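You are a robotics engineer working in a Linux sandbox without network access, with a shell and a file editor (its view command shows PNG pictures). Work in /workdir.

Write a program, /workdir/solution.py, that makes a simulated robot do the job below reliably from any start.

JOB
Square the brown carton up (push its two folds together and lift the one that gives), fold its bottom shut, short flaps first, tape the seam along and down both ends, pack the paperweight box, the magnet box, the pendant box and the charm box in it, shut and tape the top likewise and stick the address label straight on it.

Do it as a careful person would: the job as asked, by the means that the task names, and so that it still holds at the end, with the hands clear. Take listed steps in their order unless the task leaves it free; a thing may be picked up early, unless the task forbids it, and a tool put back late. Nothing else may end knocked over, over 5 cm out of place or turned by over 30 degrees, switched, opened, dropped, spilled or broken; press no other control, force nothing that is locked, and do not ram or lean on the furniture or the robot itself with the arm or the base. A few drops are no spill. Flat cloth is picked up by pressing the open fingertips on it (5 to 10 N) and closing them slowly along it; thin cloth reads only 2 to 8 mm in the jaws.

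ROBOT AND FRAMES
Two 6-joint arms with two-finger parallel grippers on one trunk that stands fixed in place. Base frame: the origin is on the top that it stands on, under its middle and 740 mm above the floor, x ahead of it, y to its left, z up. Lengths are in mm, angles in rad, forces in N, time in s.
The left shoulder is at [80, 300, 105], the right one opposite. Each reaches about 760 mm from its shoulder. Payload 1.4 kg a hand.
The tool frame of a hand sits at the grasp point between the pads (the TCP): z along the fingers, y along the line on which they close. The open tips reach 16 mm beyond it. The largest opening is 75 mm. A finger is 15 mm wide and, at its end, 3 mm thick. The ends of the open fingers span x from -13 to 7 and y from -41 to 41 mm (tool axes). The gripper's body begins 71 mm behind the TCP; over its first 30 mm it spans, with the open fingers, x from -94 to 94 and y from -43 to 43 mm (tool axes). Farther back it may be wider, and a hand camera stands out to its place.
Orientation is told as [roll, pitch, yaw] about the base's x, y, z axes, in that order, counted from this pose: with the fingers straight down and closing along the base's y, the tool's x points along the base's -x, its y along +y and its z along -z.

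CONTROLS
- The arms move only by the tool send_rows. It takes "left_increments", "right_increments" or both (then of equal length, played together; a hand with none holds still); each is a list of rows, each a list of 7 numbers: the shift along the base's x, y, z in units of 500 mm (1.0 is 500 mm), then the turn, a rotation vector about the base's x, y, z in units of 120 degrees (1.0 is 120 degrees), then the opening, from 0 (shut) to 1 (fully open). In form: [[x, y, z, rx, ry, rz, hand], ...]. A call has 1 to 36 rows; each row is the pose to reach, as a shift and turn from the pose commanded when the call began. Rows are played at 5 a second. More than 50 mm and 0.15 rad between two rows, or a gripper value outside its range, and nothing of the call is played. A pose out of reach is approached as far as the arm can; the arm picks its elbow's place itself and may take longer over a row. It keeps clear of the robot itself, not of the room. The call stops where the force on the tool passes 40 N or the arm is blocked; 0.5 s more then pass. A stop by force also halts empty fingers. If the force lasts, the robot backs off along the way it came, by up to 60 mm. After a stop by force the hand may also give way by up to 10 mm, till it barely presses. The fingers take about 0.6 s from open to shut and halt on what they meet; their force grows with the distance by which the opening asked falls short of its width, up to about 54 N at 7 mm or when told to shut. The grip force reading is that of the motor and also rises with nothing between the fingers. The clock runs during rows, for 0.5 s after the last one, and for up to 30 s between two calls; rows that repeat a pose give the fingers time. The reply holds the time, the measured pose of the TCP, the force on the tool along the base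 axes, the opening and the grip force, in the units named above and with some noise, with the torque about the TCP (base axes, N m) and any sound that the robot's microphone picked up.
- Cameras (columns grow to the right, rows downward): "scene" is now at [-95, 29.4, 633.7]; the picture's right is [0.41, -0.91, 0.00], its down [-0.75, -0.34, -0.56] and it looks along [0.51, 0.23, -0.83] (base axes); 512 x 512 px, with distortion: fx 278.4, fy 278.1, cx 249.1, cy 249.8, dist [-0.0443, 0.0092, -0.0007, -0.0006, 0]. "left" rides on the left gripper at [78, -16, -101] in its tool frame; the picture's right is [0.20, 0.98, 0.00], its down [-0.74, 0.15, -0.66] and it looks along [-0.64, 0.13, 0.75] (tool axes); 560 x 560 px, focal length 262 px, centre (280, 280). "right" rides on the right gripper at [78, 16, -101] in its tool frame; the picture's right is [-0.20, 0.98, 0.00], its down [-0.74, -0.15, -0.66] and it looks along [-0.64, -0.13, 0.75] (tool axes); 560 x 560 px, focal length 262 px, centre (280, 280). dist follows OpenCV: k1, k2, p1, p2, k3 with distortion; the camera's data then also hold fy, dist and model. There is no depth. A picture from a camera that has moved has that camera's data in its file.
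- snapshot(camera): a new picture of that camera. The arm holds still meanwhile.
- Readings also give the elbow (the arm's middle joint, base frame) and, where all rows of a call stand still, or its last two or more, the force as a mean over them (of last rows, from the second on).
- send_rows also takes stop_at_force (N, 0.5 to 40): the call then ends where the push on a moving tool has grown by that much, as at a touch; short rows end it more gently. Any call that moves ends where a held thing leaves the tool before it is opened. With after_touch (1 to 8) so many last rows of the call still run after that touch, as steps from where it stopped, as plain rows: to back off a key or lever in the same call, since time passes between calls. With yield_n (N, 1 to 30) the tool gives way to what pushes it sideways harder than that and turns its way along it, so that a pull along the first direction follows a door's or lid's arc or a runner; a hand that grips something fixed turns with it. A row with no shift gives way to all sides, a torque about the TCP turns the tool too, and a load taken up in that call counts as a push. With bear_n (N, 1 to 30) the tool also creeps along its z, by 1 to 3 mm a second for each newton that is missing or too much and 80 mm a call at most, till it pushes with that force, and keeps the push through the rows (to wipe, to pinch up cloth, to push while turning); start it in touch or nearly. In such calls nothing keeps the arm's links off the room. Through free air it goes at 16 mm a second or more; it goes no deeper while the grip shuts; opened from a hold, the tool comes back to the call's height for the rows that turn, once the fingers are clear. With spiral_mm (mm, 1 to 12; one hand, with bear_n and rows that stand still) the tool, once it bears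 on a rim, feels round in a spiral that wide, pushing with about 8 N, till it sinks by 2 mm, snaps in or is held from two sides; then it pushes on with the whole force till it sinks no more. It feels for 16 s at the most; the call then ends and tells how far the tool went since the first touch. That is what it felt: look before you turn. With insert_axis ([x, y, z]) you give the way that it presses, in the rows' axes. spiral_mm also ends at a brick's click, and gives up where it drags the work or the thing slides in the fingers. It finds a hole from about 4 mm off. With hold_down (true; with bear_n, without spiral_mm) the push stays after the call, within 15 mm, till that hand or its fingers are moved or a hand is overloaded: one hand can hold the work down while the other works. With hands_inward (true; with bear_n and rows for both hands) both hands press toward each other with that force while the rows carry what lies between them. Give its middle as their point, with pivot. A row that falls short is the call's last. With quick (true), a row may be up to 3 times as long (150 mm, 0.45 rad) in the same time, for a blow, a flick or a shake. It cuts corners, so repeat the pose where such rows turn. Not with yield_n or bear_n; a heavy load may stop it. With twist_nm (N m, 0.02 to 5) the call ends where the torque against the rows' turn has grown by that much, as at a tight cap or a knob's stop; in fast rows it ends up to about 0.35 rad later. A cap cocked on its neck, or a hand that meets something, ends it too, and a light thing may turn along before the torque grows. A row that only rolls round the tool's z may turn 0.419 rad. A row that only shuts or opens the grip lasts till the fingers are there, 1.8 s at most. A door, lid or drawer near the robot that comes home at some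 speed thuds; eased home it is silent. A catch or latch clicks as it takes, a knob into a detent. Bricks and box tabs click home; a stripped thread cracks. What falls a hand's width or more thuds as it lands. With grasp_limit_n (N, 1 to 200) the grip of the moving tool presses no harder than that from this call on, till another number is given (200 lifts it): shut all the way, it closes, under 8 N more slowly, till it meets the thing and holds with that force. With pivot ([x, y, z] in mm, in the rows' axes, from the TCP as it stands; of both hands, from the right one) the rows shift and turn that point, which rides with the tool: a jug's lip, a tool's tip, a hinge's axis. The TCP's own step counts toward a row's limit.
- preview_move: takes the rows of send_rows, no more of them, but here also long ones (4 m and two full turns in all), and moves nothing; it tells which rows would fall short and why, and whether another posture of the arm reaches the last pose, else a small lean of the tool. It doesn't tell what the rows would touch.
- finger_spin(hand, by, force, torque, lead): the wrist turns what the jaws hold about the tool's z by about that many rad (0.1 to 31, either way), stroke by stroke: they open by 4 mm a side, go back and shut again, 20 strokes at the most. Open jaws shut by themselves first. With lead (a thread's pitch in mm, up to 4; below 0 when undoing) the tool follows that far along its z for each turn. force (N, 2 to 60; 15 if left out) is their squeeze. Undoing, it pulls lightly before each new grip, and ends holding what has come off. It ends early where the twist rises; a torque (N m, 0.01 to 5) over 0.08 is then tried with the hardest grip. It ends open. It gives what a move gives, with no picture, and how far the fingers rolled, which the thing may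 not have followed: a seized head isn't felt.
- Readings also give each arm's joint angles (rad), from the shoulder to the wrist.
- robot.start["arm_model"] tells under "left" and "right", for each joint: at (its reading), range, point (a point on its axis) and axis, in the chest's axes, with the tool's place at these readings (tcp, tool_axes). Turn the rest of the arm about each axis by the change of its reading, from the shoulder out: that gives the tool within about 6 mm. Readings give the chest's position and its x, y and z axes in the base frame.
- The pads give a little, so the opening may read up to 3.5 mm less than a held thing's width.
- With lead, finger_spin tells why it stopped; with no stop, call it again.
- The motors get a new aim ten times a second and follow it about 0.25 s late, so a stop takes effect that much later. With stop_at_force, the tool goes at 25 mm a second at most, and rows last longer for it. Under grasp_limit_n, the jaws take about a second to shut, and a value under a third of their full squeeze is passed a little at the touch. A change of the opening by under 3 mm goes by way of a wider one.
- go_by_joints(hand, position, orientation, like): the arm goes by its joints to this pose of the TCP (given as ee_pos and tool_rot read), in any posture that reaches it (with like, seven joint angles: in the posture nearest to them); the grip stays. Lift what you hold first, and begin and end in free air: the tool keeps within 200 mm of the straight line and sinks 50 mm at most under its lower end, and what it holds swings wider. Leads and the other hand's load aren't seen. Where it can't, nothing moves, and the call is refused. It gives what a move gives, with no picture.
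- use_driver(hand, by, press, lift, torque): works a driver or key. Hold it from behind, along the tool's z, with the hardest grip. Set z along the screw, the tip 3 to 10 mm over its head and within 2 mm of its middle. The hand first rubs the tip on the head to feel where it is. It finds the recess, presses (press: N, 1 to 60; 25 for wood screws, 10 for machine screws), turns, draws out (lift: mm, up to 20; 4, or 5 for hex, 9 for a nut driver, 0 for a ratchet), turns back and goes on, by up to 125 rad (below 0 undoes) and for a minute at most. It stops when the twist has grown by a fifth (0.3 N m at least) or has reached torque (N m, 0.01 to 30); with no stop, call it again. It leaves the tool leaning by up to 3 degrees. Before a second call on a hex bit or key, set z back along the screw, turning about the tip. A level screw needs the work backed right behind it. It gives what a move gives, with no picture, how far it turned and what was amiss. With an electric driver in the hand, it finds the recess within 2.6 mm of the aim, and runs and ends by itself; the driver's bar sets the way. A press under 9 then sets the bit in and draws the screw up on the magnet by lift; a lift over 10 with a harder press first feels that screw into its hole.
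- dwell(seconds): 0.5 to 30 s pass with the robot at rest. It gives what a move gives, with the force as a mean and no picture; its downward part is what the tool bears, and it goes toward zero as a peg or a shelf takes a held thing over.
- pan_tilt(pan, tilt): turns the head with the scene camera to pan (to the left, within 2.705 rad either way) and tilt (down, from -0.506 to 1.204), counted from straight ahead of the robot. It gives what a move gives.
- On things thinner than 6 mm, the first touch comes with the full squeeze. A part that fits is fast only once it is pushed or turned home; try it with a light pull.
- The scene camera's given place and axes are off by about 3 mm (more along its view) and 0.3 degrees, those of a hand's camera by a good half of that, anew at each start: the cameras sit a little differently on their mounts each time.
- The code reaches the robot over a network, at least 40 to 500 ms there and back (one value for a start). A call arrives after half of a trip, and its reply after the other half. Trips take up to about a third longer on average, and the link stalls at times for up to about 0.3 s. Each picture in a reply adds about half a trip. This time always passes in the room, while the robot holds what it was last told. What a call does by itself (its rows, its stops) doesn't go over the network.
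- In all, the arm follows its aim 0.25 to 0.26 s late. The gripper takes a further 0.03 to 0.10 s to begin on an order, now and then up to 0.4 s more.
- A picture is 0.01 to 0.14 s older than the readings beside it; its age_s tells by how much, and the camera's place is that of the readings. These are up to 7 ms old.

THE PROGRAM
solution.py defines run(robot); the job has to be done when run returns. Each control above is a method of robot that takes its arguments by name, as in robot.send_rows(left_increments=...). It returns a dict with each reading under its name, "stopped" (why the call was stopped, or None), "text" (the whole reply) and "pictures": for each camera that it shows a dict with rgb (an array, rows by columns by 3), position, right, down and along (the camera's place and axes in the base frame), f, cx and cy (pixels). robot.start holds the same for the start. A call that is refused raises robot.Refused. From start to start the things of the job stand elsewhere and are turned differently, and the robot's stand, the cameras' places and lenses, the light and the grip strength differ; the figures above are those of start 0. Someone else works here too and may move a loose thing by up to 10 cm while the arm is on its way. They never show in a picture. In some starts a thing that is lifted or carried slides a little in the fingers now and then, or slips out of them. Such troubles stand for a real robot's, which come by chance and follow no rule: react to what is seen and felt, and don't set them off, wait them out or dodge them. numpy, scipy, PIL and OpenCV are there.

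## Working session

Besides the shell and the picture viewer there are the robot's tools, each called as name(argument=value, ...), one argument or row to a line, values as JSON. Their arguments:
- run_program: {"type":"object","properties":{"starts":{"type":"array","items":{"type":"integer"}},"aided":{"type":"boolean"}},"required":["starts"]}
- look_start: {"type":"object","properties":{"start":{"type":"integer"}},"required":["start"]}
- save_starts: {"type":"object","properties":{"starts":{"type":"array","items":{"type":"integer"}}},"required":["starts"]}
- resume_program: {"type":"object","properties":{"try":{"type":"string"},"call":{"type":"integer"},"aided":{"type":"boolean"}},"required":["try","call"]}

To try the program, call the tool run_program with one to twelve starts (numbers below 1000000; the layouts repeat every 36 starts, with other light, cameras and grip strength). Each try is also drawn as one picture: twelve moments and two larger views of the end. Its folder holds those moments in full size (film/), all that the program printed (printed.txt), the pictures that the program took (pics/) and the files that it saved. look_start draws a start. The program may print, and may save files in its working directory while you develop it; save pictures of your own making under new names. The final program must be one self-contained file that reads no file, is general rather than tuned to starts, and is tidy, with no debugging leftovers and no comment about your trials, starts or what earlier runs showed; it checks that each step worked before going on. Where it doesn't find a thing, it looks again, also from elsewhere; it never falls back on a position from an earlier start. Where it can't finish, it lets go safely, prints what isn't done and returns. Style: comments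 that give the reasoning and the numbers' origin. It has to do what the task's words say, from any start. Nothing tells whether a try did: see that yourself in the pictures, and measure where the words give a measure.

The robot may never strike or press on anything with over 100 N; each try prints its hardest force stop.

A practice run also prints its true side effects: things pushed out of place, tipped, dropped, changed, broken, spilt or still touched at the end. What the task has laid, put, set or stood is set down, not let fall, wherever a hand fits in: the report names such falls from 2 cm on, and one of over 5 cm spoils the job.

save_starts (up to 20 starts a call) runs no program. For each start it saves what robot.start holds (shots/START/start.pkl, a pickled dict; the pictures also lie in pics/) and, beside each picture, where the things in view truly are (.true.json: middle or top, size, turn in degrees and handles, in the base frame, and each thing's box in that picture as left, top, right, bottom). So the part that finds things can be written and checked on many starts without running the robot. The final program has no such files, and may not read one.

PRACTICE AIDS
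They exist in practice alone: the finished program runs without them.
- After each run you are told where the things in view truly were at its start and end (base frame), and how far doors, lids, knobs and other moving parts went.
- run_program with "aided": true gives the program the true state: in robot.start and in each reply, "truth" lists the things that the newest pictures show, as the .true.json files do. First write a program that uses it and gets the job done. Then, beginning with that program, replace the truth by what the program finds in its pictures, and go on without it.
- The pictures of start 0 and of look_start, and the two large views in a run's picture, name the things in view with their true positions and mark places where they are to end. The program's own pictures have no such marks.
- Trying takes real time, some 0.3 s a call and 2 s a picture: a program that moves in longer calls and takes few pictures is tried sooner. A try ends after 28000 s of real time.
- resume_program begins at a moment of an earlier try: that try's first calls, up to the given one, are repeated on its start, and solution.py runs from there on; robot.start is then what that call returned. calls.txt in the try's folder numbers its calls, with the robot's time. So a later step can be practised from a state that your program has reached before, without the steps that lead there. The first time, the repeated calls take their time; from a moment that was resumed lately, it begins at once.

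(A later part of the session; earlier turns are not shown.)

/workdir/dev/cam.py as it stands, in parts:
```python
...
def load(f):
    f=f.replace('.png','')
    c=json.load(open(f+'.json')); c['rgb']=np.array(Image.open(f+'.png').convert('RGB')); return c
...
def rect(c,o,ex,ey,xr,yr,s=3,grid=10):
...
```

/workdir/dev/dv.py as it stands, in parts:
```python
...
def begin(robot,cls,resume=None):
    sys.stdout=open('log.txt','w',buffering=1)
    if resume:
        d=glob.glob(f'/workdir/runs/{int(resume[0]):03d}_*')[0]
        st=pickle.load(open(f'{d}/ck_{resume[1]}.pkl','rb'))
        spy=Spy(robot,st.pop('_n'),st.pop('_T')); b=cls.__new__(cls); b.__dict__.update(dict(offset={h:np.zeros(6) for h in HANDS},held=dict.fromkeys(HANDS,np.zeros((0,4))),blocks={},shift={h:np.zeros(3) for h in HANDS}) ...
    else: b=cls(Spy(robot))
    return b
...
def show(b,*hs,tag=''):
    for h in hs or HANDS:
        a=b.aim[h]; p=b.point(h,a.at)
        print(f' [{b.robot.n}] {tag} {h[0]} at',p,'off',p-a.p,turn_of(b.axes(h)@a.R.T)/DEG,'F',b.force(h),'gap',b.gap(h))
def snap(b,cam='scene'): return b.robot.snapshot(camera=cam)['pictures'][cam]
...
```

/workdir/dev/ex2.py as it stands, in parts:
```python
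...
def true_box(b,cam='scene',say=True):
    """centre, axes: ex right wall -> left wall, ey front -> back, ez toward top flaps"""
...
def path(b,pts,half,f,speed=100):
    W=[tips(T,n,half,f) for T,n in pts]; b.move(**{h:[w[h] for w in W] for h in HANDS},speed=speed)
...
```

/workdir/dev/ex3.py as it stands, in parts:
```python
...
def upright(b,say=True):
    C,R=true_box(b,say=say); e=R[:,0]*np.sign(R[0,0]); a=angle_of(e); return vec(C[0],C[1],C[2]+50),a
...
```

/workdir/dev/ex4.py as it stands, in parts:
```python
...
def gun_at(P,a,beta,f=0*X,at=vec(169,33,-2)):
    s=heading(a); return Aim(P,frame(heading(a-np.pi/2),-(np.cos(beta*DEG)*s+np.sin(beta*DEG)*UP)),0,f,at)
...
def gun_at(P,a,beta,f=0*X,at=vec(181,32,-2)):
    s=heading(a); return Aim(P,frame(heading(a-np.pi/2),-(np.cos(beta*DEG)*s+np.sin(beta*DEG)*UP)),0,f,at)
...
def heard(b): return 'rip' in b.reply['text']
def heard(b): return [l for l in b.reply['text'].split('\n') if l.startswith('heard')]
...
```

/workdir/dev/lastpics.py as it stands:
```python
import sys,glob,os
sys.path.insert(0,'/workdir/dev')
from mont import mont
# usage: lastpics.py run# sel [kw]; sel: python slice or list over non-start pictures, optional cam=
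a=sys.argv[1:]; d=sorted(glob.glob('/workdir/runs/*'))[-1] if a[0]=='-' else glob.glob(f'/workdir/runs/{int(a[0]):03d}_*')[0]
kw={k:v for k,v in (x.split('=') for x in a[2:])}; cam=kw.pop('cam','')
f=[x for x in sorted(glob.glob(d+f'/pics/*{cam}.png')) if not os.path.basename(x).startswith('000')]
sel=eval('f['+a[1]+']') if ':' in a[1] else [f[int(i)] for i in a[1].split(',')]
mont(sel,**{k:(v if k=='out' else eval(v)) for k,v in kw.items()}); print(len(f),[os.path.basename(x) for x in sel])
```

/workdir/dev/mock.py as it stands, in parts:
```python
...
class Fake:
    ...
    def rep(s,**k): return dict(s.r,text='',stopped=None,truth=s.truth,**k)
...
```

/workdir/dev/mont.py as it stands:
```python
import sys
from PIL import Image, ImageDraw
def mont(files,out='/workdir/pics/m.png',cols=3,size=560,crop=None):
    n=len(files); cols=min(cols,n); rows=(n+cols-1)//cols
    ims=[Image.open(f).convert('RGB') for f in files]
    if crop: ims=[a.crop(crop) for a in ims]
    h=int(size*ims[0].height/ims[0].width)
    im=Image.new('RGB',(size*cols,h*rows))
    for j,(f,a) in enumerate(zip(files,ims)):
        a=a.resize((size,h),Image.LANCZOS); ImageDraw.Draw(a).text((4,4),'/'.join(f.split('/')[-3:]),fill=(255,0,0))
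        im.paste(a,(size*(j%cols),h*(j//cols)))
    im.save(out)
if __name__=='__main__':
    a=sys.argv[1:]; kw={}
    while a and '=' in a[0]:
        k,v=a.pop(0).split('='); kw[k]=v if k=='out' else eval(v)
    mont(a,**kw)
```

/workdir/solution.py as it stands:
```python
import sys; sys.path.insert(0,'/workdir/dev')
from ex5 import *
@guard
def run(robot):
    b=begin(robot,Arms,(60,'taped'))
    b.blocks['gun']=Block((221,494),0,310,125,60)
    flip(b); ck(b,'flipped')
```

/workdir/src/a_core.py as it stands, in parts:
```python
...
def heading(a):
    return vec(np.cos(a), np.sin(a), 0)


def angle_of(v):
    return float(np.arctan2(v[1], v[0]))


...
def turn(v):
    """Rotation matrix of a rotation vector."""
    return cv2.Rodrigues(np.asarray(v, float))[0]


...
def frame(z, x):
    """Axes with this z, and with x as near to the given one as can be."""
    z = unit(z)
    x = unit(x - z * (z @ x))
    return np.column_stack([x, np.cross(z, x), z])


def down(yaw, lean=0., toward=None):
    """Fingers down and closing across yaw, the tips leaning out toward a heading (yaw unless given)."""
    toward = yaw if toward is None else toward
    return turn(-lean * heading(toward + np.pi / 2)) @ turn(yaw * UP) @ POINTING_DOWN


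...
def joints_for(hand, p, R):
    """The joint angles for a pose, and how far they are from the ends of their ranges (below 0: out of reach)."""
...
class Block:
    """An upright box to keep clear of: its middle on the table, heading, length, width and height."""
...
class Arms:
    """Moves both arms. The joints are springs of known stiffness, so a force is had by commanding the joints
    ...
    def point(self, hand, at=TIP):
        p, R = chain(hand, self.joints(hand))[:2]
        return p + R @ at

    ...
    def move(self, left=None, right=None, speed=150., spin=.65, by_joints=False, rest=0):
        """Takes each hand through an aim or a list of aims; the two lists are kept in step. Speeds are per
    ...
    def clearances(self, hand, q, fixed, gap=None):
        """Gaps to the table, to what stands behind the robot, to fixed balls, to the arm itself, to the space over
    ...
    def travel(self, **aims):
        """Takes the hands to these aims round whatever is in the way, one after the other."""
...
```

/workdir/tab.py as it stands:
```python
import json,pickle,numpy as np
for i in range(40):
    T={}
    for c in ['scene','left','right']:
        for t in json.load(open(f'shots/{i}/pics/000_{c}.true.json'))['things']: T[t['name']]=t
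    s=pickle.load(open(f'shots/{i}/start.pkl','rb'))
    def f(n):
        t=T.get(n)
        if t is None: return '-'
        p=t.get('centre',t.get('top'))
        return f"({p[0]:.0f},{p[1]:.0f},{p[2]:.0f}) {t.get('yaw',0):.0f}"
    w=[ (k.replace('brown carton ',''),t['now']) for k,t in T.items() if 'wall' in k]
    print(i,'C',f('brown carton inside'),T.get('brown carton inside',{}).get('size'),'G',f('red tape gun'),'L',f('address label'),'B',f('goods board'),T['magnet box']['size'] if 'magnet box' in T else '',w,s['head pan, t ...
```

```bash
cd /workdir && cat > dev/f8.py <<'E'
from ex4 import *
from cloud import search
b=Arms.__new__(Arms); b.held={h:np.zeros((0,4)) for h in HANDS}; b.aim={h:Aim(0*X,np.eye(3),40) for h in HANDS}; b.blocks={}; b.load=dict.fromkeys(HANDS)
def pose(h,T,a,phi,half,sl):
    e,n=heading(a),heading(a+np.pi/2); s=1 if h=='left' else -1
    return Aim(T+s*half*n,turn(phi*DEG*n)@frame(-s*n*np.cos(sl*DEG)+e*np.sin(sl*DEG),e),40)
def score(h,A):
    q,m=joints_for(h,A.p-A.R@TIP,A.R); c=b.clearances(h,q,MAST_BALLS,40); return min(m*100,c[0],c[2],c[3],c[4]+20),q,c
def best(h,T,a,phi,halves=(74,)):
    r=[(min(score(h,pose(h,T,a,phi,hf,sl))[0] for hf in halves),sl) for sl in range(-40,41,5)]; return max(r)
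if __name__=='__main__':
  for name,T,a,hs in(('start',vec(305,-64,102),15,(74,100)),('start',vec(315,-30,102),15,(74,100)),('mid',vec(300,0,175),0,(74,)),('mid',vec(340,0,175),0,(74,)),('end',vec(305,-64,72),15,(74,100)),('end',vec(320,0,72),0,(74,100))):
    for h in HANDS:
        print(name,T,h[0],' '.join(f"{p}:{best(h,T,a*DEG,p,hs)[0]:.0f}({best(h,T,a*DEG,p,hs)[1]})" for p in range(-30,241,30)))
E
cd dev; python3 f8.py
```

```text
start [305. -64. 102.] l -30:-15(-10) 0:-9(-30) 30:27(40) 60:53(40) 90:76(40) 120:64(40) 150:36(15) 180:9(25) 210:4(-15) 240:-34(-30)
start [305. -64. 102.] r -30:-40(-5) 0:-24(25) 30:19(40) 60:18(40) 90:18(40) 120:-31(40) 150:-68(15) 180:-3(-25) 210:35(-40) 240:56(-40)
start [315. -30. 102.] l -30:-22(-10) 0:-14(-25) 30:18(40) 60:48(40) 90:74(40) 120:60(40) 150:29(40) 180:5(20) 210:3(-15) 240:-25(-30)
start [315. -30. 102.] r -30:-39(-10) 0:-16(20) 30:27(35) 60:39(40) 90:29(40) 120:-28(40) 150:-68(15) 180:3(-25) 210:43(-40) 240:57(-40)
mid [300.   0. 175.] l -30:-2(-20) 0:17(0) 30:39(40) 60:80(40) 90:65(35) 120:34(25) 150:20(-5) 180:30(-15) 210:32(-25) 240:18(-30)
mid [300.   0. 175.] r -30:-2(-20) 0:17(0) 30:39(40) 60:80(40) 90:65(35) 120:34(25) 150:20(-5) 180:30(-15) 210:32(-25) 240:18(-30)
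mid [340.   0. 175.] l -30:5(-15) 0:26(5) 30:45(40) 60:89(40) 90:61(35) 120:27(20) 150:18(-5) 180:39(-20) 210:34(-30) 240:22(-30)
mid [340.   0. 175.] r -30:5(-15) 0:26(5) 30:45(40) 60:89(40) 90:61(35) 120:27(20) 150:18(-5) 180:39(-20) 210:34(-30) 240:22(-30)
end [305. -64.  72.] l -30:-26(-15) 0:-29(-30) 30:20(40) 60:43(40) 90:66(40) 120:58(40) 150:36(15) 180:1(30) 210:-2(-40) 240:-34(-30)
end [305. -64.  72.] r -30:-33(-15) 0:-30(15) 30:15(40) 60:18(40) 90:25(40) 120:-21(40) 150:-61(15) 180:-15(-25) 210:27(-40) 240:34(-40)
end [320.   0.  72.] l -30:-2(-25) 0:-30(-5) 30:6(15) 60:45(40) 90:66(40) 120:41(30) 150:5(10) 180:-6(0) 210:16(-30) 240:20(-35)
end [320.   0.  72.] r -30:-2(-25) 0:-30(-5) 30:6(15) 60:45(40) 90:66(40) 120:41(30) 150:5(10) 180:-6(0) 210:16(-30) 240:20(-35)
```

```bash
cd /workdir && cat > dev/ex5.py <<'E'
from ex4 import *
def clamp(T,a,phi,half,f,sl=None,gap=40,lift=0):
    e,n=heading(a),heading(a+np.pi/2); W={}; sl=(np.interp(phi,(35,90,150,215),(35,25,-5,-30)) if sl is None else sl)*DEG
    for h,s in zip(HANDS,(1,-1)):
        R=turn(phi*DEG*n)@frame(-s*n*np.cos(sl)+e*np.sin(sl),e)
        W[h]=Aim(T+s*(half+7.5*abs(np.sin(sl)))*n,R,gap,-s*f*n+lift*UP)
    return W
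def go(b,*ws,**k): b.move(**{h:[w[h] for w in ws] for h in HANDS},**k)
def flip(b,f=7,to=(315,-15,3)):
    C,R=true_box(b); a=angle_of(R[:,0]*np.sign(R[0,0])); b.blocks['carton']=Block(C,a,207,147,175); T=C-18*UP
    b.travel(**clamp(T,a,35,100,0)); go(b,clamp(T,a,35,74,2),speed=60); half=(b.point('left')-b.point('right'))@heading(a+np.pi/2)/2-4.3; print('half',half)
    go(b,clamp(T,a,35,half,f)); rep(b); show(b); M=vec(335,0,175)
    go(b,clamp(T+25*UP,a,35,half,f,lift=.6),clamp(M,0,35,half,f,lift=.6),speed=100); rep(b); show(b)
    for p in (80,125,170,215): go(b,clamp(M,0,p-22,half,f,lift=.6),clamp(M,0,p,half,f,lift=.6)); rep(b)
    show(b); a=to[2]*DEG; T=vec(*to[:2],70)
    go(b,clamp(T+25*UP,a,215,half,f,lift=.6),speed=100); rep(b); go(b,clamp(T-3*UP,a,215,half,f),speed=50); rep(b); show(b)
    go(b,clamp(T,a,215,half,0),clamp(T+15*UP,a,215,half+30,0),speed=80); true_box(b)
E
python3 dev/mock.py "flip=(315,-62,122,13)"
```

```text
MOCK ok  [214]  r at [308.5 -78.3  71.3] off [-10.2   7.8   4.3] [ 1.1 -0.2  3.2] F [ 0.2  0.  -0.1] gap 40.0
CHECKPOINT flipped call 215 t 299.8999999999999
```

resume_program(
  try="060_start13",
  call=203,
  aided=true,
)

```text
start 13: the program ran to its end; ended at 305 s after 22 calls; force stops 0; side effects: none; picture: runs/061_start13/film.png
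truly, at the start (base frame, mm): brown carton middle [247.0, -187.0, 2.0], turned 98.0 degrees; paperweight box middle [182.0, -502.0, 28.0], turned -129.0 degrees; brown carton inside top [292.0, -181.0, 74.0], turned 98.0 degrees; magnet box middle [115.0, -576.0, 28.0], turned -137.0 degrees; pendant box middle [257.0, -568.0, 28.0], turned -134.0 degrees; charm box middle [190.0, -643.0, 28.0], turned -126.0 degrees; address label middle [277.0, 312.0, 75.0], turned 121.0 degrees; brown carton left bottom flap middle [333.0, -205.0, 8.0], turned to 0.0 degrees (shut 90.0, open 0.0); label feeder middle [254.0, 299.0, 38.0], turned 121.0 degrees; brown carton front bottom flap middle [333.0, -175.0, 2.0], turned to 0.0 degrees (shut 90.0, open 0.0); brown carton left wall middle [252.0, -217.0, 8.0], turned to 2.0 degrees (shut 90.0, open 0.0); brown carton left top flap middle [170.0, -229.0, 8.0], turned to 0.0 degrees (shut 90.0, open 0.0); brown carton front top flap middle [162.0, -199.0, 2.0], turned to 0.0 degrees (shut 90.0, open 0.0); red tape gun middle [208.0, 115.0, 29.0], turned -175.0 degrees; brown carton back bottom flap middle [313.0, -37.0, 11.0], turned to 0.0 degrees (shut 90.0, open 0.0); brown carton back wall middle [228.0, -49.0, 11.0], turned to 178.0 degrees (shut 90.0, open 0.0)
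truly, at the end (base frame, mm): brown carton middle [312.0, 56.0, 52.0], turned 2.0 degrees; magnet box middle [115.0, -576.0, 28.0], turned -137.0 degrees; charm box middle [190.0, -643.0, 28.0], turned -126.0 degrees; address label middle [277.0, 312.0, 75.0], turned 121.0 degrees; brown carton back wall middle [320.0, -87.0, 52.0], turned to 91.6 degrees (shut 90.0, open 0.0); brown carton front top flap middle [312.0, 56.0, 139.0], turned to 0.9 degrees (shut 90.0, open 0.0); brown carton back top flap middle [320.0, -87.0, 139.0], turned to -0.1 degrees (shut 90.0, open 0.0); brown carton back bottom flap middle [319.0, -52.0, 2.0], turned to 90.2 degrees (shut 90.0, open 0.0); brown carton front bottom flap middle [313.0, 20.0, 2.0], turned to 90.2 degrees (shut 90.0, open 0.0); brown carton left wall middle [214.0, -19.0, 52.0], turned to 88.4 degrees (shut 90.0, open 0.0); brown carton left top flap middle [215.0, -19.0, 135.0], turned to 0.9 degrees (shut 90.0, open 0.0); brown carton right bottom flap middle [382.0, -14.0, 6.0], turned to 89.9 degrees (shut 90.0, open 0.0); brown carton right top flap middle [418.0, -12.0, 135.0], turned to 0.0 degrees (shut 90.0, open 0.0); brown carton right wall middle [418.0, -12.0, 52.0], turned to 88.4 degrees (shut 90.0, open 0.0); label feeder middle [254.0, 299.0, 38.0], turned 121.0 degrees; red tape gun middle [217.0, 494.0, 29.0], turned -178.0 degrees
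truly, parts that move: brown carton left bottom flap turns from 90 (shut) to 0 (open) degrees: 0 at the start, 0 to 89.9 on the way, 89.9 at the end; brown carton front bottom flap turns from 90 (shut) to 0 (open) degrees: 0 at the start, 0 to 90.3 on the way, 90.2 at the end; brown carton left wall turns from 90 (shut) to 0 (open) degrees: 2 at the start, 2 to 88.4 on the way, 88.4 at the end; brown carton left top flap turns from 90 (shut) to 0 (open) degrees: 0 at the start, 0 to 0.9 on the way, 0.9 at the end; brown carton front top flap turns from 90 (shut) to 0 (open) degrees: 0 at the start, 0 to 1.5 on the way, 0.9 at the end; brown carton back bottom flap turns from 90 (shut) to 0 (open) degrees: 0 at the start, 0 to 90.3 on the way, 90.2 at the end; brown carton back wall turns from 90 (shut) to 0 (open) degrees: 178 at the start, 91.6 to 178 on the way, 91.6 at the end; brown carton right bottom flap turns from 90 (shut) to 0 (open) degrees: 90 at the start, 89.9 to 90 on the way, 89.9 at the end
```

```bash
cd /workdir && dev/log
```

```text
/workdir/runs/061_start13 00:17
   BOX [315. -62. 122.] ex [97. 23.  0.] ez [   0.    0. -100.] th 88 bb=90 fb=90 rb=90
half 71.449702956072
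   BOX [316. -61. 122.] ex [97. 23.  0.] ez [  -0.    0. -100.] th 88 bb=90 fb=90 rb=90
    tips in box [ -7. -74.  16.] [-3. 75. 14.] F [-2.6 10.  -0.2] [ 4.3 -8.   0.4]
 [209]  l at [292.8  10.4 105.2] off [-5.1 -1.7  1.5] [-1.   0.2 -1.5] F [-2.6 10.  -0.2] gap 39.6
 [209]  r at [ 330.3 -134.   107.5] off [-2.3  1.4  3.7] [0.8 0.1 1. ] F [ 4.3 -8.   0.4] gap 39.6
   BOX [336.   1. 185.] ex [100.  -4.  -2.] ez [  -2.   -3. -100.] th 88 bb=90 fb=90 rb=90
    tips in box [ -4. -75.  16.] [-2. 74. 13.] F [-1.   5.4 -3.6] [-0.4 -7.9 -1.7]
 [211]  l at [334.3  76.1 167.3] off [-0.7  0.3 -7.7] [0.4 0.7 0.3] F [-1.   5.4 -3.6] gap 39.6
 [211]  r at [330.8 -73.  175. ] off [-4.2  2.8 -0. ] [0.3 0.1 1.3] F [-0.4 -7.9 -1.7] gap 39.6
   BOX [344.  -1. 184.] ex [ 71.   2. -70.] ez [-70.   2. -71.] th 88 bb=90 fb=90 rb=90
    tips in box [ -1. -75.  18.] [-0. 74. 12.] F [-4.   6.2 -3.2] [-3.4 -5.7 -3.1]
   BOX [351.  -1. 178.] ex [  -0.    5. -100.] ez [-100.    4.    1.] th 88 bb=90 fb=90 lb=90 rb=90
    tips in box [  2. -73.  17.] [-0. 74. 10.] F [2.5 9.9 0.3] [ 1.9 -9.8 -0.5]
   BOX [341.  -2. 168.] ex [-72.   4. -70.] ez [-70.   3.  72.] th 88 bb=90 fb=90 lb=90 rb=90
    tips in box [  3. -75.  12.] [-2. 73.  7.] F [ 2.7  6.2 -1.1] [ 4.1 -6.3 -2.3]
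   BOX [331.  -1. 161.] ex [-100.    5.    2.] ez [  3.   3. 100.] th 88 bb=90 fb=90 rb=90
    tips in box [  2. -76.  13.] [-4. 74.  8.] F [-0.2  5.8 -2. ] [-0.5 -6.6 -3.7]
 [219]  l at [332.2  75.9 171.2] off [-2.8  0.7 -3.8] [-0.1  0.3 -0.5] F [-0.2  5.8 -2. ] gap 39.6
 [219]  r at [331.8 -75.1 171.9] off [-3.2  0.1 -3.1] [0.3 0.1 0.9] F [-0.5 -6.6 -3.7] gap 39.5
   BOX [318. -15.  88.] ex [-100.   -3.    1.] ez [  1.   1. 100.] th 88 bb=90 fb=90 rb=90
    tips in box [  3. -76.  12.] [-2. 75.  8.] F [ 2.7  7.6 -0.7] [ 0.3 -7.4  1.7]
  >> 222 the left wrist leant on something, up to 7 N
   BOX [318. -15.  62.] ex [-100.   -4.   -0.] ez [ -0.   0. 100.] th 88 bb=90 fb=90 rb=90
    tips in box [  4. -76.  11.] [-1. 75.  8.] F [-2.3  9.2  3.2] [ 0.1 -7.2  3.6]
 [223]  l at [311.   60.3  73.2] off [-0.1  0.2  6.2] [-0.3 -1.2 -0.2] F [-2.3  9.2  3.2] gap 40.0
 [223]  r at [322.2 -89.9  70.7] off [3.2 0.2 3.7] [-0.2 -1.  -0.4] F [ 0.1 -7.2  3.6] gap 39.7
  >> 224 the left wrist leant on something, up to 9 N
   BOX [316. -15.  52.] ex [-100.   -3.   -0.] ez [ -0.  -0. 100.] th 88 bb=90 fb=90 rb=90
CHECKPOINT flipped call 225 t 305.1
```

```bash
cd /workdir && python3 tab.py 2>/dev/null | head -50; cat dev/layouts.py | head -40
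```

```text
0 C (254,231,74) 99 [188.0, 128.0] G (175,523,29) 176 L (318,682,75) 81 B (248,-72,4) -163 [54.0, 54.0, 40.0] [('left wall', 2.0), ('back wall', 178.0)] [0.424, 0.972] [0.2, 0.1, 105.2] [-95.   29.4 633.7]
1 C (307,225,74) 119 [188.0, 128.0] G (254,518,29) -178 L (277,712,75) 128 B (277,-170,4) -107 [54.0, 54.0, 40.0] [('left wall', 2.0), ('back wall', 178.0)] [0.38, 1.15] [-0.1, -0.1, 105.2] [-104.7   22.1  622.1]
2 C (346,175,74) 94 [188.0, 128.0] G (224,468,29) -176 L (319,660,75) 121 B (302,-94,4) 102 [54.0, 54.0, 40.0] [('back wall', 178.0), ('left wall', 2.0)] [0.398, 1.105] [0.1, 0.1, 104.9] [-102.1   24.3  624.9]
3 C (233,-157,74) -169 [188.0, 128.0] G (227,92,29) -177 L (239,286,75) 65 B (267,-506,4) -174 [54.0, 54.0, 40.0] [('back wall', 178.0)] [-0.236, 1.145] [0.0, -0.3, 105.1] [-101.8  -13.9  622.3]
4 C (272,210,74) 90 [188.0, 128.0] G (192,535,29) 180 L (258,675,75) 90 B (210,-145,4) -91 [54.0, 54.0, 40.0] [('back wall', 178.0), ('left wall', 2.0)] [0.387, 1.072] [-0.1, -0.2, 105.0] [-99.8  24.6 627. ]
5 C (269,225,74) 92 [188.0, 128.0] G (175,533,29) -179 L (282,682,75) 85 B (284,-1,4) 2 [54.0, 54.0, 40.0] [('back wall', 178.0), ('left wall', 2.0)] [0.443, 1.073] [0.1, -0.3, 104.9] [-101.4   27.9  626.9]
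6 C (268,227,74) 97 [188.0, 128.0] G (174,530,29) -173 L (247,696,75) 72 B (262,-33,4) -23 [54.0, 54.0, 40.0] [('left wall', 2.0), ('back wall', 178.0)] [0.489, 0.904] [0.2, -0.2, 104.9] [-93.6  35.4 638.8]
7 C (297,210,74) 92 [188.0, 128.0] G (187,518,29) 175 L (243,685,75) 84 B (233,-108,4) 65 [54.0, 54.0, 40.0] [('back wall', 178.0), ('left wall', 2.0)] [0.433, 1.159] [0.1, 0.0, 105.1] [-106.5   24.8  621.5]
8 C (293,163,74) 99 [188.0, 128.0] G (200,472,29) 176 L (308,623,75) 89 B (251,-95,4) 74 [54.0, 54.0, 40.0] [('back wall', 178.0), ('left wall', 2.0)] [0.342, 1.052] [-0.1, 0.0, 105.0] [-97.4  22.2 628.3]
9 C (279,205,74) 91 [188.0, 128.0] G (180,514,29) -178 L (266,705,75) 108 B (212,-32,4) 96 [54.0, 54.0, 40.0] [('back wall', 178.0), ('left wall', 2.0)] [0.473, 1.023] [0.1, -0.0, 104.8] [-99.2  31.1 630.3]
10 C (319,-189,74) 176 [188.0, 128.0] G (219,-23,29) 174 L (331,150,75) 105 B - [54.0, 54.0, 40.0] [('left wall', 2.0), ('back wall', 178.0)] [-0.445, 0.942] [-0.1, -0.1, 105.0] [-94.  -31.5 635.9]
11 C (244,206,74) 77 [188.0, 128.0] G (130,521,29) -178 L (237,704,75) 82 B (190,-58,4) 79 [54.0, 54.0, 40.0] [('back wall', 178.0), ('left wall', 2.0)] [0.557, 1.045] [0.1, 0.1, 105.0] [-103.3   35.3  628.7]
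12 C (272,210,74) 90 [188.0, 128.0] G (192,535,29) 180 L (258,675,75) 90 B (253,-38,4) 79 [54.0, 54.0, 40.0] [('back wall', 178.0), ('left wall', 2.0)] [0.518, 1.101] [0.1, -0.0, 105.0] [-105.3   31.3  625. ]
13 C (292,-181,74) 98 [188.0, 128.0] G (208,115,29) -175 L (277,312,75) 121 B - [54.0, 54.0, 40.0] [('left wall', 2.0), ('back wall', 178.0)] [-0.262, 0.883] [0.0, 0.0, 104.9] [-86.2 -19.8 640.3]
14 C (272,210,74) 90 [188.0, 128.0] G (192,535,29) 180 L (258,675,75) 90 B (176,-37,4) -179 [54.0, 54.0, 40.0] [('back wall', 178.0), ('left wall', 2.0)] [0.532, 1.077] [0.0, 0.0, 105.1] [-104.3   32.9  626.6]
15 C (279,216,74) 98 [188.0, 128.0] G (175,518,29) 175 L (256,685,75) 99 B (243,-76,4) -166 [54.0, 54.0, 40.0] [('back wall', 178.0), ('left wall', 2.0)] [0.496, 0.983] [-0.1, 0.1, 105.1] [-97.8  33.6 632.9]
16 C (302,-388,74) 87 [188.0, 128.0] G (242,-15,29) 180 L (308,125,75) 90 B - [54.0, 54.0, 40.0] [('back wall', 178.0), ('left wall', 2.0)] [-0.469, 1.093] [-0.0, 0.0, 104.7] [-103.2  -28.8  625.6]
17 C (384,217,74) 100 [188.0, 128.0] G (299,517,29) -176 L (298,688,75) 72 B (214,-33,4) -178 [54.0, 54.0, 40.0] [('back wall', 178.0), ('left wall', 2.0)] [0.463, 0.942] [-0.1, -0.0, 104.8] [-94.5  32.6 635.9]
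18 C (290,201,74) 71 [188.0, 128.0] G - L (251,690,75) 100 B (244,-94,4) -68 [54.0, 54.0, 40.0] [('back wall', 178.0), ('left wall', 2.0)] [0.45, 0.923] [0.2, -0.0, 104.9] [-93.2  32.4 637.3]
19 C (284,143,74) 101 [188.0, 128.0] G (214,436,29) -178 L (242,586,75) 76 B (257,-150,4) 156 [54.0, 54.0, 40.0] [('back wall', 178.0), ('left wall', 2.0)] [0.401, 1.031] [-0.1, 0.1, 104.9] [-97.7  26.4 629.6]
20 C (270,225,74) 106 [188.0, 128.0] G (224,533,29) -175 L (221,691,75) 85 B (191,-71,4) 105 [54.0, 54.0, 40.0] [('left wall', 2.0), ('back wall', 178.0)] [0.532, 1.121] [0.1, -0.0, 105.0] [-106.8   31.3  623.9]
21 C (317,215,74) 101 [188.0, 128.0] G (302,518,29) -177 L (346,689,75) 82 B (354,-43,4) -107 [54.0, 54.0, 40.0] [('back wall', 178.0), ('left wall', 2.0)] [0.396, 1.079] [-0.0, -0.1, 105.1] [-100.4   24.9  626.5]
22 C (282,-338,74) 82 [188.0, 128.0] G (225,-15,29) 180 L (324,129,75) 85 B - [54.0, 54.0, 40.0] [('back wall', 178.0), ('left wall', 2.0)] [-0.49, 0.848] [-0.1, -0.0, 105.0] [-91.  -36.9 643. ]
23 C (305,196,74) 76 [188.0, 128.0] G (169,523,29) -180 L (306,704,75) 101 B (230,-54,4) -173 [54.0, 54.0, 40.0] [('back wall', 178.0), ('left wall', 2.0)] [0.482, 0.915] [0.1, -0.1, 104.9] [-93.9  34.7 637.9]
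24 C (271,214,74) 102 [188.0, 128.0] G (194,521,29) -168 L (302,705,75) 84 B (229,-134,4) -167 [54.0, 54.0, 40.0] [('left wall', 2.0), ('back wall', 178.0)] [0.41, 1.131] [0.1, 0.1, 105.0] [-104.1   24.3  623.2]
25 C (264,166,74) 98 [188.0, 128.0] G (189,509,29) -178 L (274,691,75) 99 B (207,-115,4) -172 [54.0, 54.0, 40.0] [('back wall', 178.0), ('left wall', 2.0)] [0.401, 0.979] [0.0, 0.1, 105.1] [-94.7  27.8 633.2]
26 C (272,210,74) 90 [188.0, 128.0] G (192,535,29) 180 L (258,675,75) 90 B (263,-83,4) 73 [54.0, 54.0, 40.0] [('back wall', 178.0), ('left wall', 2.0)] [0.457, 1.004] [0.0, -0.1, 105.1] [-97.7  30.7 631.6]
27 C (248,231,74) 92 [188.0, 128.0] G (165,537,29) -179 L (312,691,75) 94 B (182,-68,4) -2 [54.0, 54.0, 40.0] [('back wall', 178.0), ('left wall', 2.0)] [0.48, 1.079] [0.1, 0.0, 105.2] [-102.8   29.8  626.5]
28 C (235,188,74) 103 [188.0, 128.0] G (152,472,29) 177 L (230,631,75) 58 B (249,-68,4) -90 [54.0, 54.0, 40.0] [('back wall', 178.0), ('left wall', 2.0)] [0.466, 1.026] [0.0, 0.0, 105.1] [-99.3  30.5 630. ]
29 C (322,-340,74) 90 [188.0, 128.0] G (242,-15,29) 180 L (308,125,75) 90 B - [54.0, 54.0, 40.0] [('left wall', 2.0), ('back wall', 178.0)] [-0.428, 0.892] [-0.2, 0.0, 105.0] [-90.8 -31.5 639.6]
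30 C (284,191,74) 74 [188.0, 128.0] G (209,521,29) 174 L (197,679,75) 89 B (244,-59,4) -115 [54.0, 54.0, 40.0] [('back wall', 178.0), ('left wall', 2.0)] [0.464, 0.993] [-0.0, -0.0, 105.0] [-97.3  31.3 632.3]
31 C (241,210,74) 91 [188.0, 128.0] G (191,519,29) -177 L (219,705,75) 93 B (260,-116,4) -53 [54.0, 54.0, 40.0] [('back wall', 178.0), ('left wall', 2.0)] [0.469, 1.079] [-0.0, 0.1, 105.2] [-102.2   29.3  626. ]
32 C (273,-322,74) 129 [188.0, 128.0] G (254,-20,29) -175 L (324,153,75) 90 B - [54.0, 54.0, 40.0] [('left wall', 2.0), ('back wall', 178.0)] [-0.449, 0.976] [0.1, -0.0, 105.1] [-95.9 -30.8 633.4]
33 C (242,202,74) 92 [188.0, 128.0] G (188,516,29) 171 L (209,712,75) 109 B (229,-85,4) -157 [54.0, 54.0, 40.0] [('back wall', 178.0), ('left wall', 2.0)] [0.51, 1.11] [-0.1, 0.1, 105.0] [-105.5   30.5  624.5]
34 C (252,348,74) 173 [188.0, 128.0] G (212,504,29) 179 L (231,680,75) 75 B (252,-120,4) -159 [54.0, 54.0, 40.0] [('left wall', 2.0), ('back wall', 178.0)] [0.394, 0.979] [-0.1, -0.0, 104.9] [-94.5  27.4 633.3]
35 C (304,192,74) 76 [188.0, 128.0] G (192,520,29) -175 L (250,705,75) 101 B (234,-76,4) 146 [54.0, 54.0, 40.0] [('back wall', 178.0), ('left wall', 2.0)] [0.466, 0.92] [-0.0, -0.1, 104.9] [-93.5  33.5 637.6]
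36 C (254,231,74) 99 [188.0, 128.0] G (175,523,29) 176 L (318,682,75) 81 B (248,-72,4) -163 [54.0, 54.0, 40.0] [('left wall', 2.0), ('back wall', 178.0)] [0.452, 1.035] [0.1, 0.1, 105.0] [-99.3  29.4 629.3]
37 C (307,225,74) 119 [188.0, 128.0] G (254,518,29) -178 L (277,712,75) 128 B (277,-170,4) -107 [54.0, 54.0, 40.0] [('left wall', 2.0), ('back wall', 178.0)] [0.36, 0.927] [-0.1, -0.0, 105.0] [-90.7  26.1 637. ]
38 C (346,175,74) 94 [188.0, 128.0] G (224,468,29) -176 L (319,660,75) 121 B (302,-94,4) 102 [54.0, 54.0, 40.0] [('back wall', 178.0), ('left wall', 2.0)] [0.396, 0.848] [-0.0, 0.2, 105.0] [-87.8  30.1 643. ]
39 C (233,-157,74) -169 [188.0, 128.0] G (227,92,29) -177 L (239,286,75) 65 B (267,-506,4) -174 [54.0, 54.0, 40.0] [('back wall', 178.0)] [-0.208, 1.093] [-0.1, -0.2, 105.0] [-97.8 -13.2 625.6]
import json,glob,numpy as np,cv2
def things(i):
    T={}
    for f in glob.glob(f'/workdir/shots/{i}/pics/*.true.json'):
        for t in json.load(open(f))['things']: T[t['name'].replace('brown carton ','')]=t
    return T
def box(c,yaw,sx,sy):
    a=np.radians(yaw); u=np.array([np.cos(a),np.sin(a)]); v=np.array([-u[1],u[0]]); c=np.array(c[:2])
    return [c+u*sx/2*i+v*sy/2*j for i,j in ((1,1),(1,-1),(-1,-1),(-1,1))]
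if __name__=='__main__':
  S=.22; W,H=int(1600*S),int(620*S); im=np.full((H*9,W*4,3),255,np.uint8)
  for i in range(36):
    T=things(i); ox,oy=(i%4)*W,(i//4)*H
    def px(P): return np.array([[ox+(850-p[1])*S,oy+(520-p[0])*S] for p in P],np.int32)
    cv2.rectangle(im,(ox,oy),(ox+W,oy+H),(200,200,200)); cv2.putText(im,str(i),(ox+2,oy+14),0,.5,(0,0,0))
    for y in (300,0,-300): cv2.circle(im,tuple(map(int,px([(60 if y else 0,y)])[0])),9,(90,90,90),-1)
    for y in (0,200,-200): cv2.polylines(im,[px([(500,y),(100,y)])],False,(220,220,220))
    if 'inside' in T:
        t=T['inside']; a=np.radians(t['yaw']); u=np.array([np.cos(a),np.sin(a)]); w=np.array([u[1],-u[0]]); c=np.array(t['top'][:2])-45.5*w
        cv2.polylines(im,[px(box(c+70*u,t['yaw'],340,241))],True,(0,100,200),2); cv2.polylines(im,[px([c-100*u,c-100*u+120*w])],False,(255,0,0),2)
    for k,col in (('red tape gun',(0,0,255)),('label feeder',(0,0,0)),('goods board',(0,160,0)),('address label',(200,0,200))):
        if k in T: t=T[k]; cv2.polylines(im,[px(box(t['centre'],t['yaw'],*t['size'][:2]))],True,col,1)
  cv2.imwrite('/workdir/pics/m.png',im)
```

```bash
cd /workdir && python3 dev/lastpics.py - 1,3,4,5,6,7,8,9 cols=4 size=400 'crop=(60,40,400,380)'
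```

```text
11 ['254_scene.png', '261_scene.png', '263_scene.png', '265_scene.png', '267_scene.png', '269_scene.png', '271_scene.png', '273_scene.png']
```

View /workdir/pics/m.png

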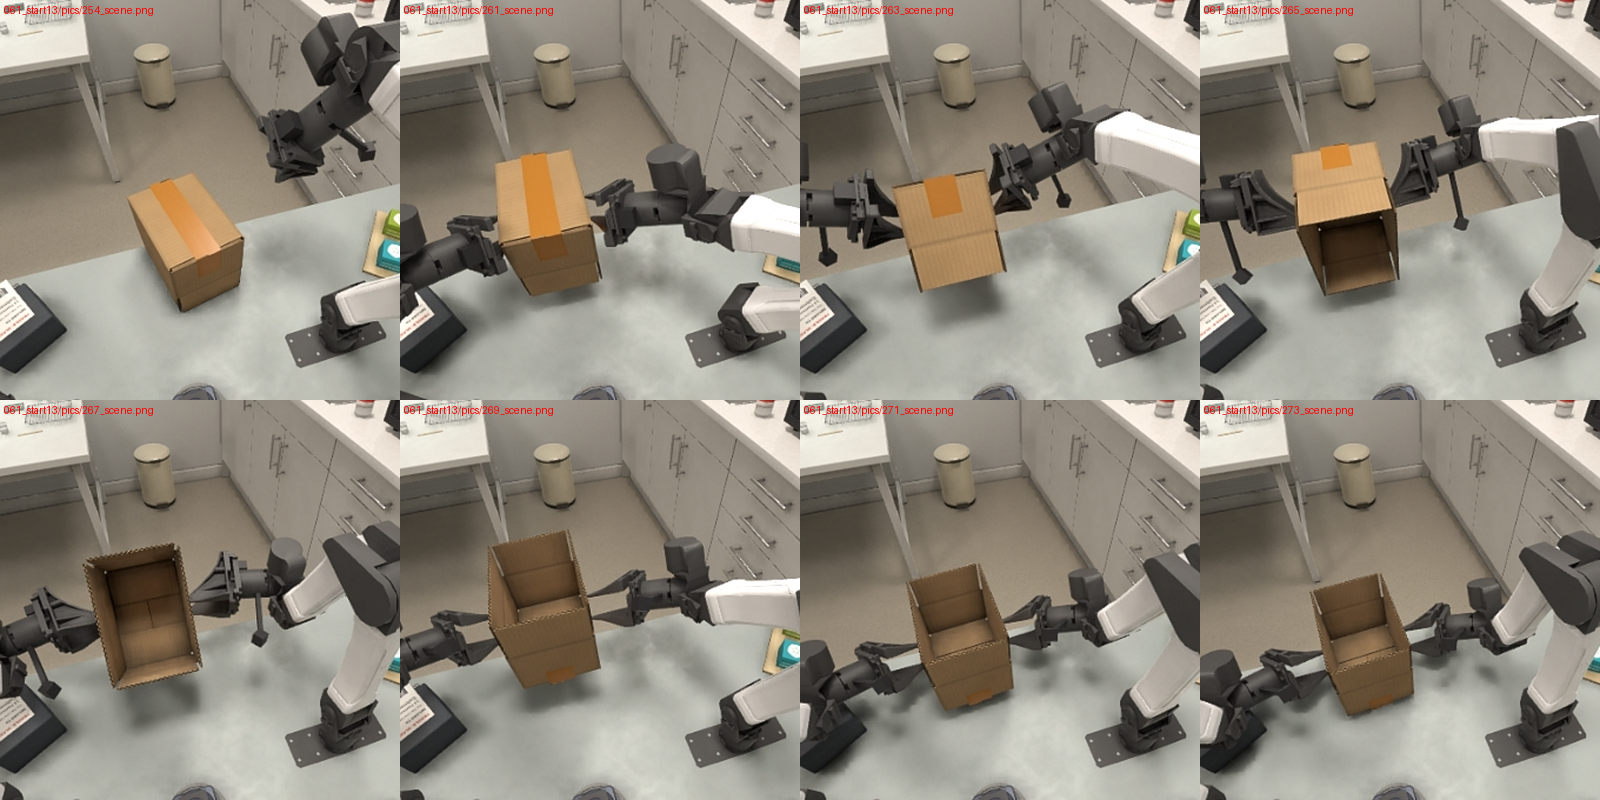

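```bash
cd /workdir && python3 - <<'E'
import sys,glob; sys.path.insert(0,'dev')
from cam import *
c=load(sorted(glob.glob('runs/061_start13/pics/*scene.png'))[-1])
a=np.radians(2); e=np.array([np.cos(a),np.sin(a),0]); n=np.array([-e[1],e[0],0])
im=rect(c,np.array([316,-15,0])-103.5*e,-n,[0,0,1],(-90,90),(-10,190),s=4)
c=load('runs/061_start13/pics/254_scene.png')
a=np.radians(13.3); e=np.array([np.cos(a),np.sin(a),0]); n=np.array([-e[1],e[0],0])
im2=rect(c,np.array([315,-62,0])-103.5*e,-n,[0,0,1],(-90,90),(-10,190),s=4)
Image.fromarray(np.hstack([im,im2])).save('pics/m.png')
E
```

```text
(no output)
```

View /workdir/pics/m.png

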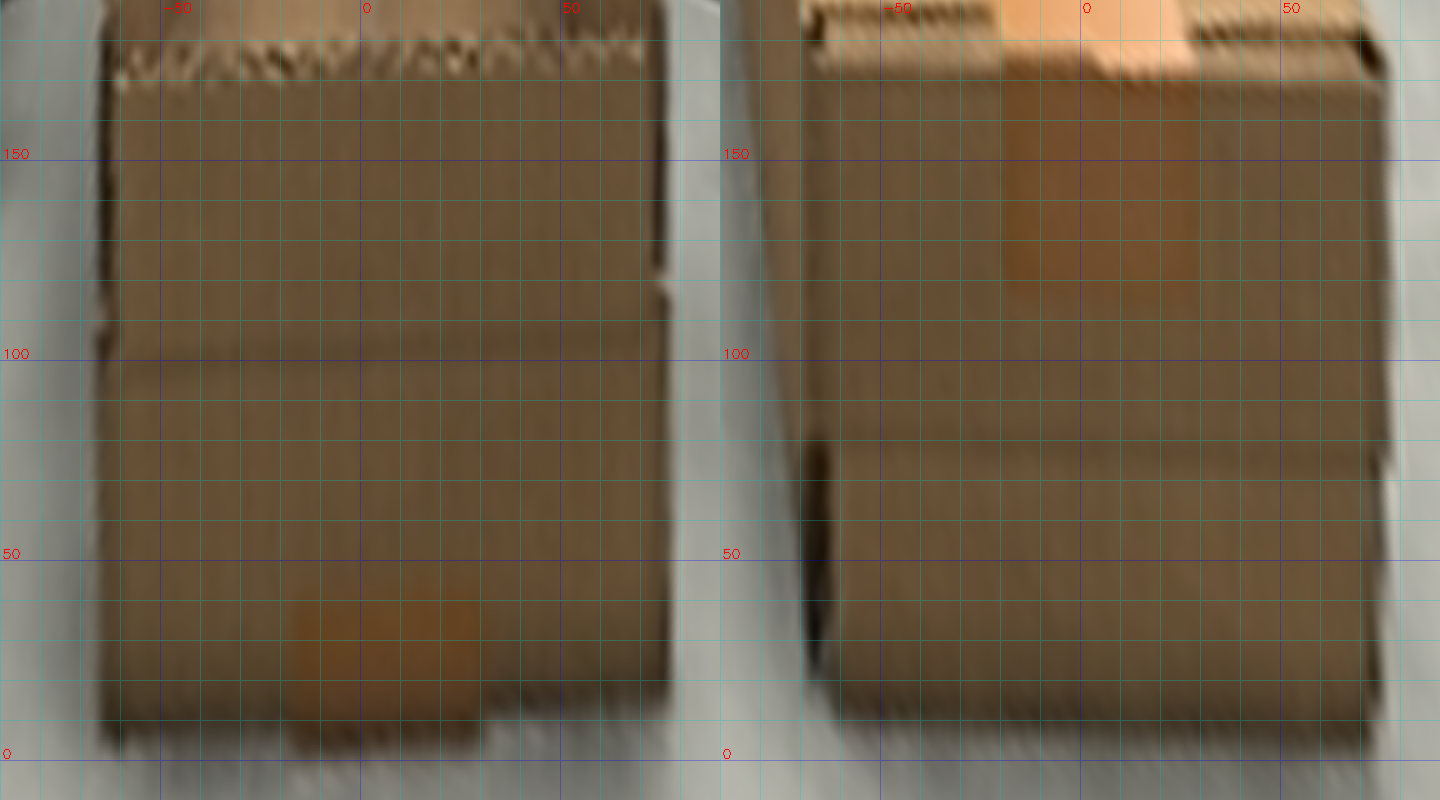

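```bash
cd /workdir && cat > solution.py <<'E'
import sys; sys.path.insert(0,'/workdir/dev')
from ex5 import *
@guard
def run(robot):
    b=begin(robot,Arms,(60,'down'))
    C,a=upright(b); e,n=heading(a),heading(a+np.pi/2); C=C+2.5*UP; M=np.column_stack([e,n,UP])
    G=lambda x,z,beta,f=0*X:gun_at(C+x*e+z*UP,a,beta,f,vec(190,37,-2))
    def now(): return ((b.point('left',b.aim['left'].at)-C)@M).round()
    H=b.aim['right'].but(push=-12*UP); x,_,z=now()
    b.move(left=G(x,z,30),right=H); b.move(left=G(x+22,z,30),speed=40); print(now(),heard(b))
    b.move(right=[H.but(30*UP,push=0*X),H.but(70*UP-130*n,push=0*X)]); b.blocks['carton']=Block(C,a,207,147,C[2])
    b.travel(right=Aim(C+135*e-95*n-70*UP,down(a+100*DEG,35*DEG),75)); snap(b,'right')
    b.move(left=G(x+22,z-20,25),speed=40); print(now(),heard(b)); snap(b,'right')
    b.move(left=G(x+35,z-20,25),speed=40); print(now(),heard(b)); snap(b,'right')
    b.move(left=G(x+35,z-20,45),speed=40); print(now(),heard(b)); snap(b,'right')
E
python3 dev/mock.py "upright=(317,-64,121,12)"
```

```text
MOCK ok [131.  -3. -46.] []
[132.  -3. -66.] []
[144.  -3. -65.] []
[148.  -6. -65.] []
```

resume_program(
  try="060_start13",
  call=190,
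  aided=true,
)

```text
start 13: the program ran to its end; ended at 269 s after 12 calls; force stops 0; side effects: order gun is still touched; picture: runs/062_start13/film.png
truly, at the start (base frame, mm): brown carton middle [247.0, -187.0, 2.0], turned 98.0 degrees; paperweight box middle [182.0, -502.0, 28.0], turned -129.0 degrees; brown carton inside top [292.0, -181.0, 74.0], turned 98.0 degrees; magnet box middle [115.0, -576.0, 28.0], turned -137.0 degrees; pendant box middle [257.0, -568.0, 28.0], turned -134.0 degrees; charm box middle [190.0, -643.0, 28.0], turned -126.0 degrees; address label middle [277.0, 312.0, 75.0], turned 121.0 degrees; brown carton left bottom flap middle [333.0, -205.0, 8.0], turned to 0.0 degrees (shut 90.0, open 0.0); label feeder middle [254.0, 299.0, 38.0], turned 121.0 degrees; brown carton front bottom flap middle [333.0, -175.0, 2.0], turned to 0.0 degrees (shut 90.0, open 0.0); brown carton left wall middle [252.0, -217.0, 8.0], turned to 2.0 degrees (shut 90.0, open 0.0); brown carton left top flap middle [170.0, -229.0, 8.0], turned to 0.0 degrees (shut 90.0, open 0.0); brown carton front top flap middle [162.0, -199.0, 2.0], turned to 0.0 degrees (shut 90.0, open 0.0); red tape gun middle [208.0, 115.0, 29.0], turned -175.0 degrees; brown carton back bottom flap middle [313.0, -37.0, 11.0], turned to 0.0 degrees (shut 90.0, open 0.0); brown carton back wall middle [228.0, -49.0, 11.0], turned to 178.0 degrees (shut 90.0, open 0.0)
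truly, at the end (base frame, mm): brown carton middle [301.0, 9.0, 122.0], turned -167.0 degrees; paperweight box middle [182.0, -502.0, 28.0], turned -129.0 degrees; brown carton inside top [317.0, -61.0, 166.0], turned -167.0 degrees; magnet box middle [115.0, -576.0, 28.0], turned -137.0 degrees; pendant box middle [257.0, -568.0, 28.0], turned -134.0 degrees; charm box middle [190.0, -643.0, 28.0], turned -126.0 degrees; address label middle [277.0, 312.0, 75.0], turned 121.0 degrees; red tape gun middle [523.0, -25.0, 221.0], turned -166.0 degrees; brown carton left wall middle [415.0, -39.0, 122.0], turned to 88.4 degrees (shut 90.0, open 0.0); brown carton back wall middle [330.0, -132.0, 122.0], turned to 91.6 degrees (shut 90.0, open 0.0); brown carton left top flap middle [414.0, -39.0, 39.0], turned to 0.9 degrees (shut 90.0, open 0.0); brown carton back bottom flap middle [322.0, -97.0, 172.0], turned to 90.3 degrees (shut 90.0, open 0.0); brown carton back top flap middle [330.0, -132.0, 35.0], turned to 0.0 degrees (shut 90.0, open 0.0); brown carton front bottom flap middle [309.0, -26.0, 172.0], turned to 90.3 degrees (shut 90.0, open 0.0); brown carton right bottom flap middle [251.0, -78.0, 168.0], turned to 90.0 degrees (shut 90.0, open 0.0); brown carton front top flap middle [301.0, 8.0, 35.0], turned to 1.4 degrees (shut 90.0, open 0.0)
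truly, parts that move: brown carton left bottom flap turns from 90 (shut) to 0 (open) degrees: 0 at the start, 0 to 0 on the way, 0 at the end; brown carton front bottom flap turns from 90 (shut) to 0 (open) degrees: 0 at the start, 0 to 90.3 on the way, 90.3 at the end; brown carton left wall turns from 90 (shut) to 0 (open) degrees: 2 at the start, 2 to 88.4 on the way, 88.4 at the end; brown carton left top flap turns from 90 (shut) to 0 (open) degrees: 0 at the start, 0 to 0.9 on the way, 0.9 at the end; brown carton front top flap turns from 90 (shut) to 0 (open) degrees: 0 at the start, 0 to 1.4 on the way, 1.4 at the end; brown carton back bottom flap turns from 90 (shut) to 0 (open) degrees: 0 at the start, 0 to 90.3 on the way, 90.3 at the end; brown carton back wall turns from 90 (shut) to 0 (open) degrees: 178 at the start, 91.6 to 178 on the way, 91.6 at the end; brown carton right bottom flap turns from 90 (shut) to 0 (open) degrees: 90 at the start, 90 to 90 on the way, 90 at the end
```

```bash
cd /workdir && dev/log; python3 dev/lastpics.py - -4: cam=right cols=2 size=560
```

```text
/workdir/runs/062_start13 00:20
   BOX [315. -62. 121.] ex [97. 23. -0.] ez [  -0.    0. -100.] th 88 bb=90 fb=90 rb=90
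[134.  -3. -68.] []
[133.  -2. -88.] []
[148.  -3. -87.] []
[150.   0. -95.] []
4 ['244_right.png', '246_right.png', '248_right.png', '251_right.png']
```

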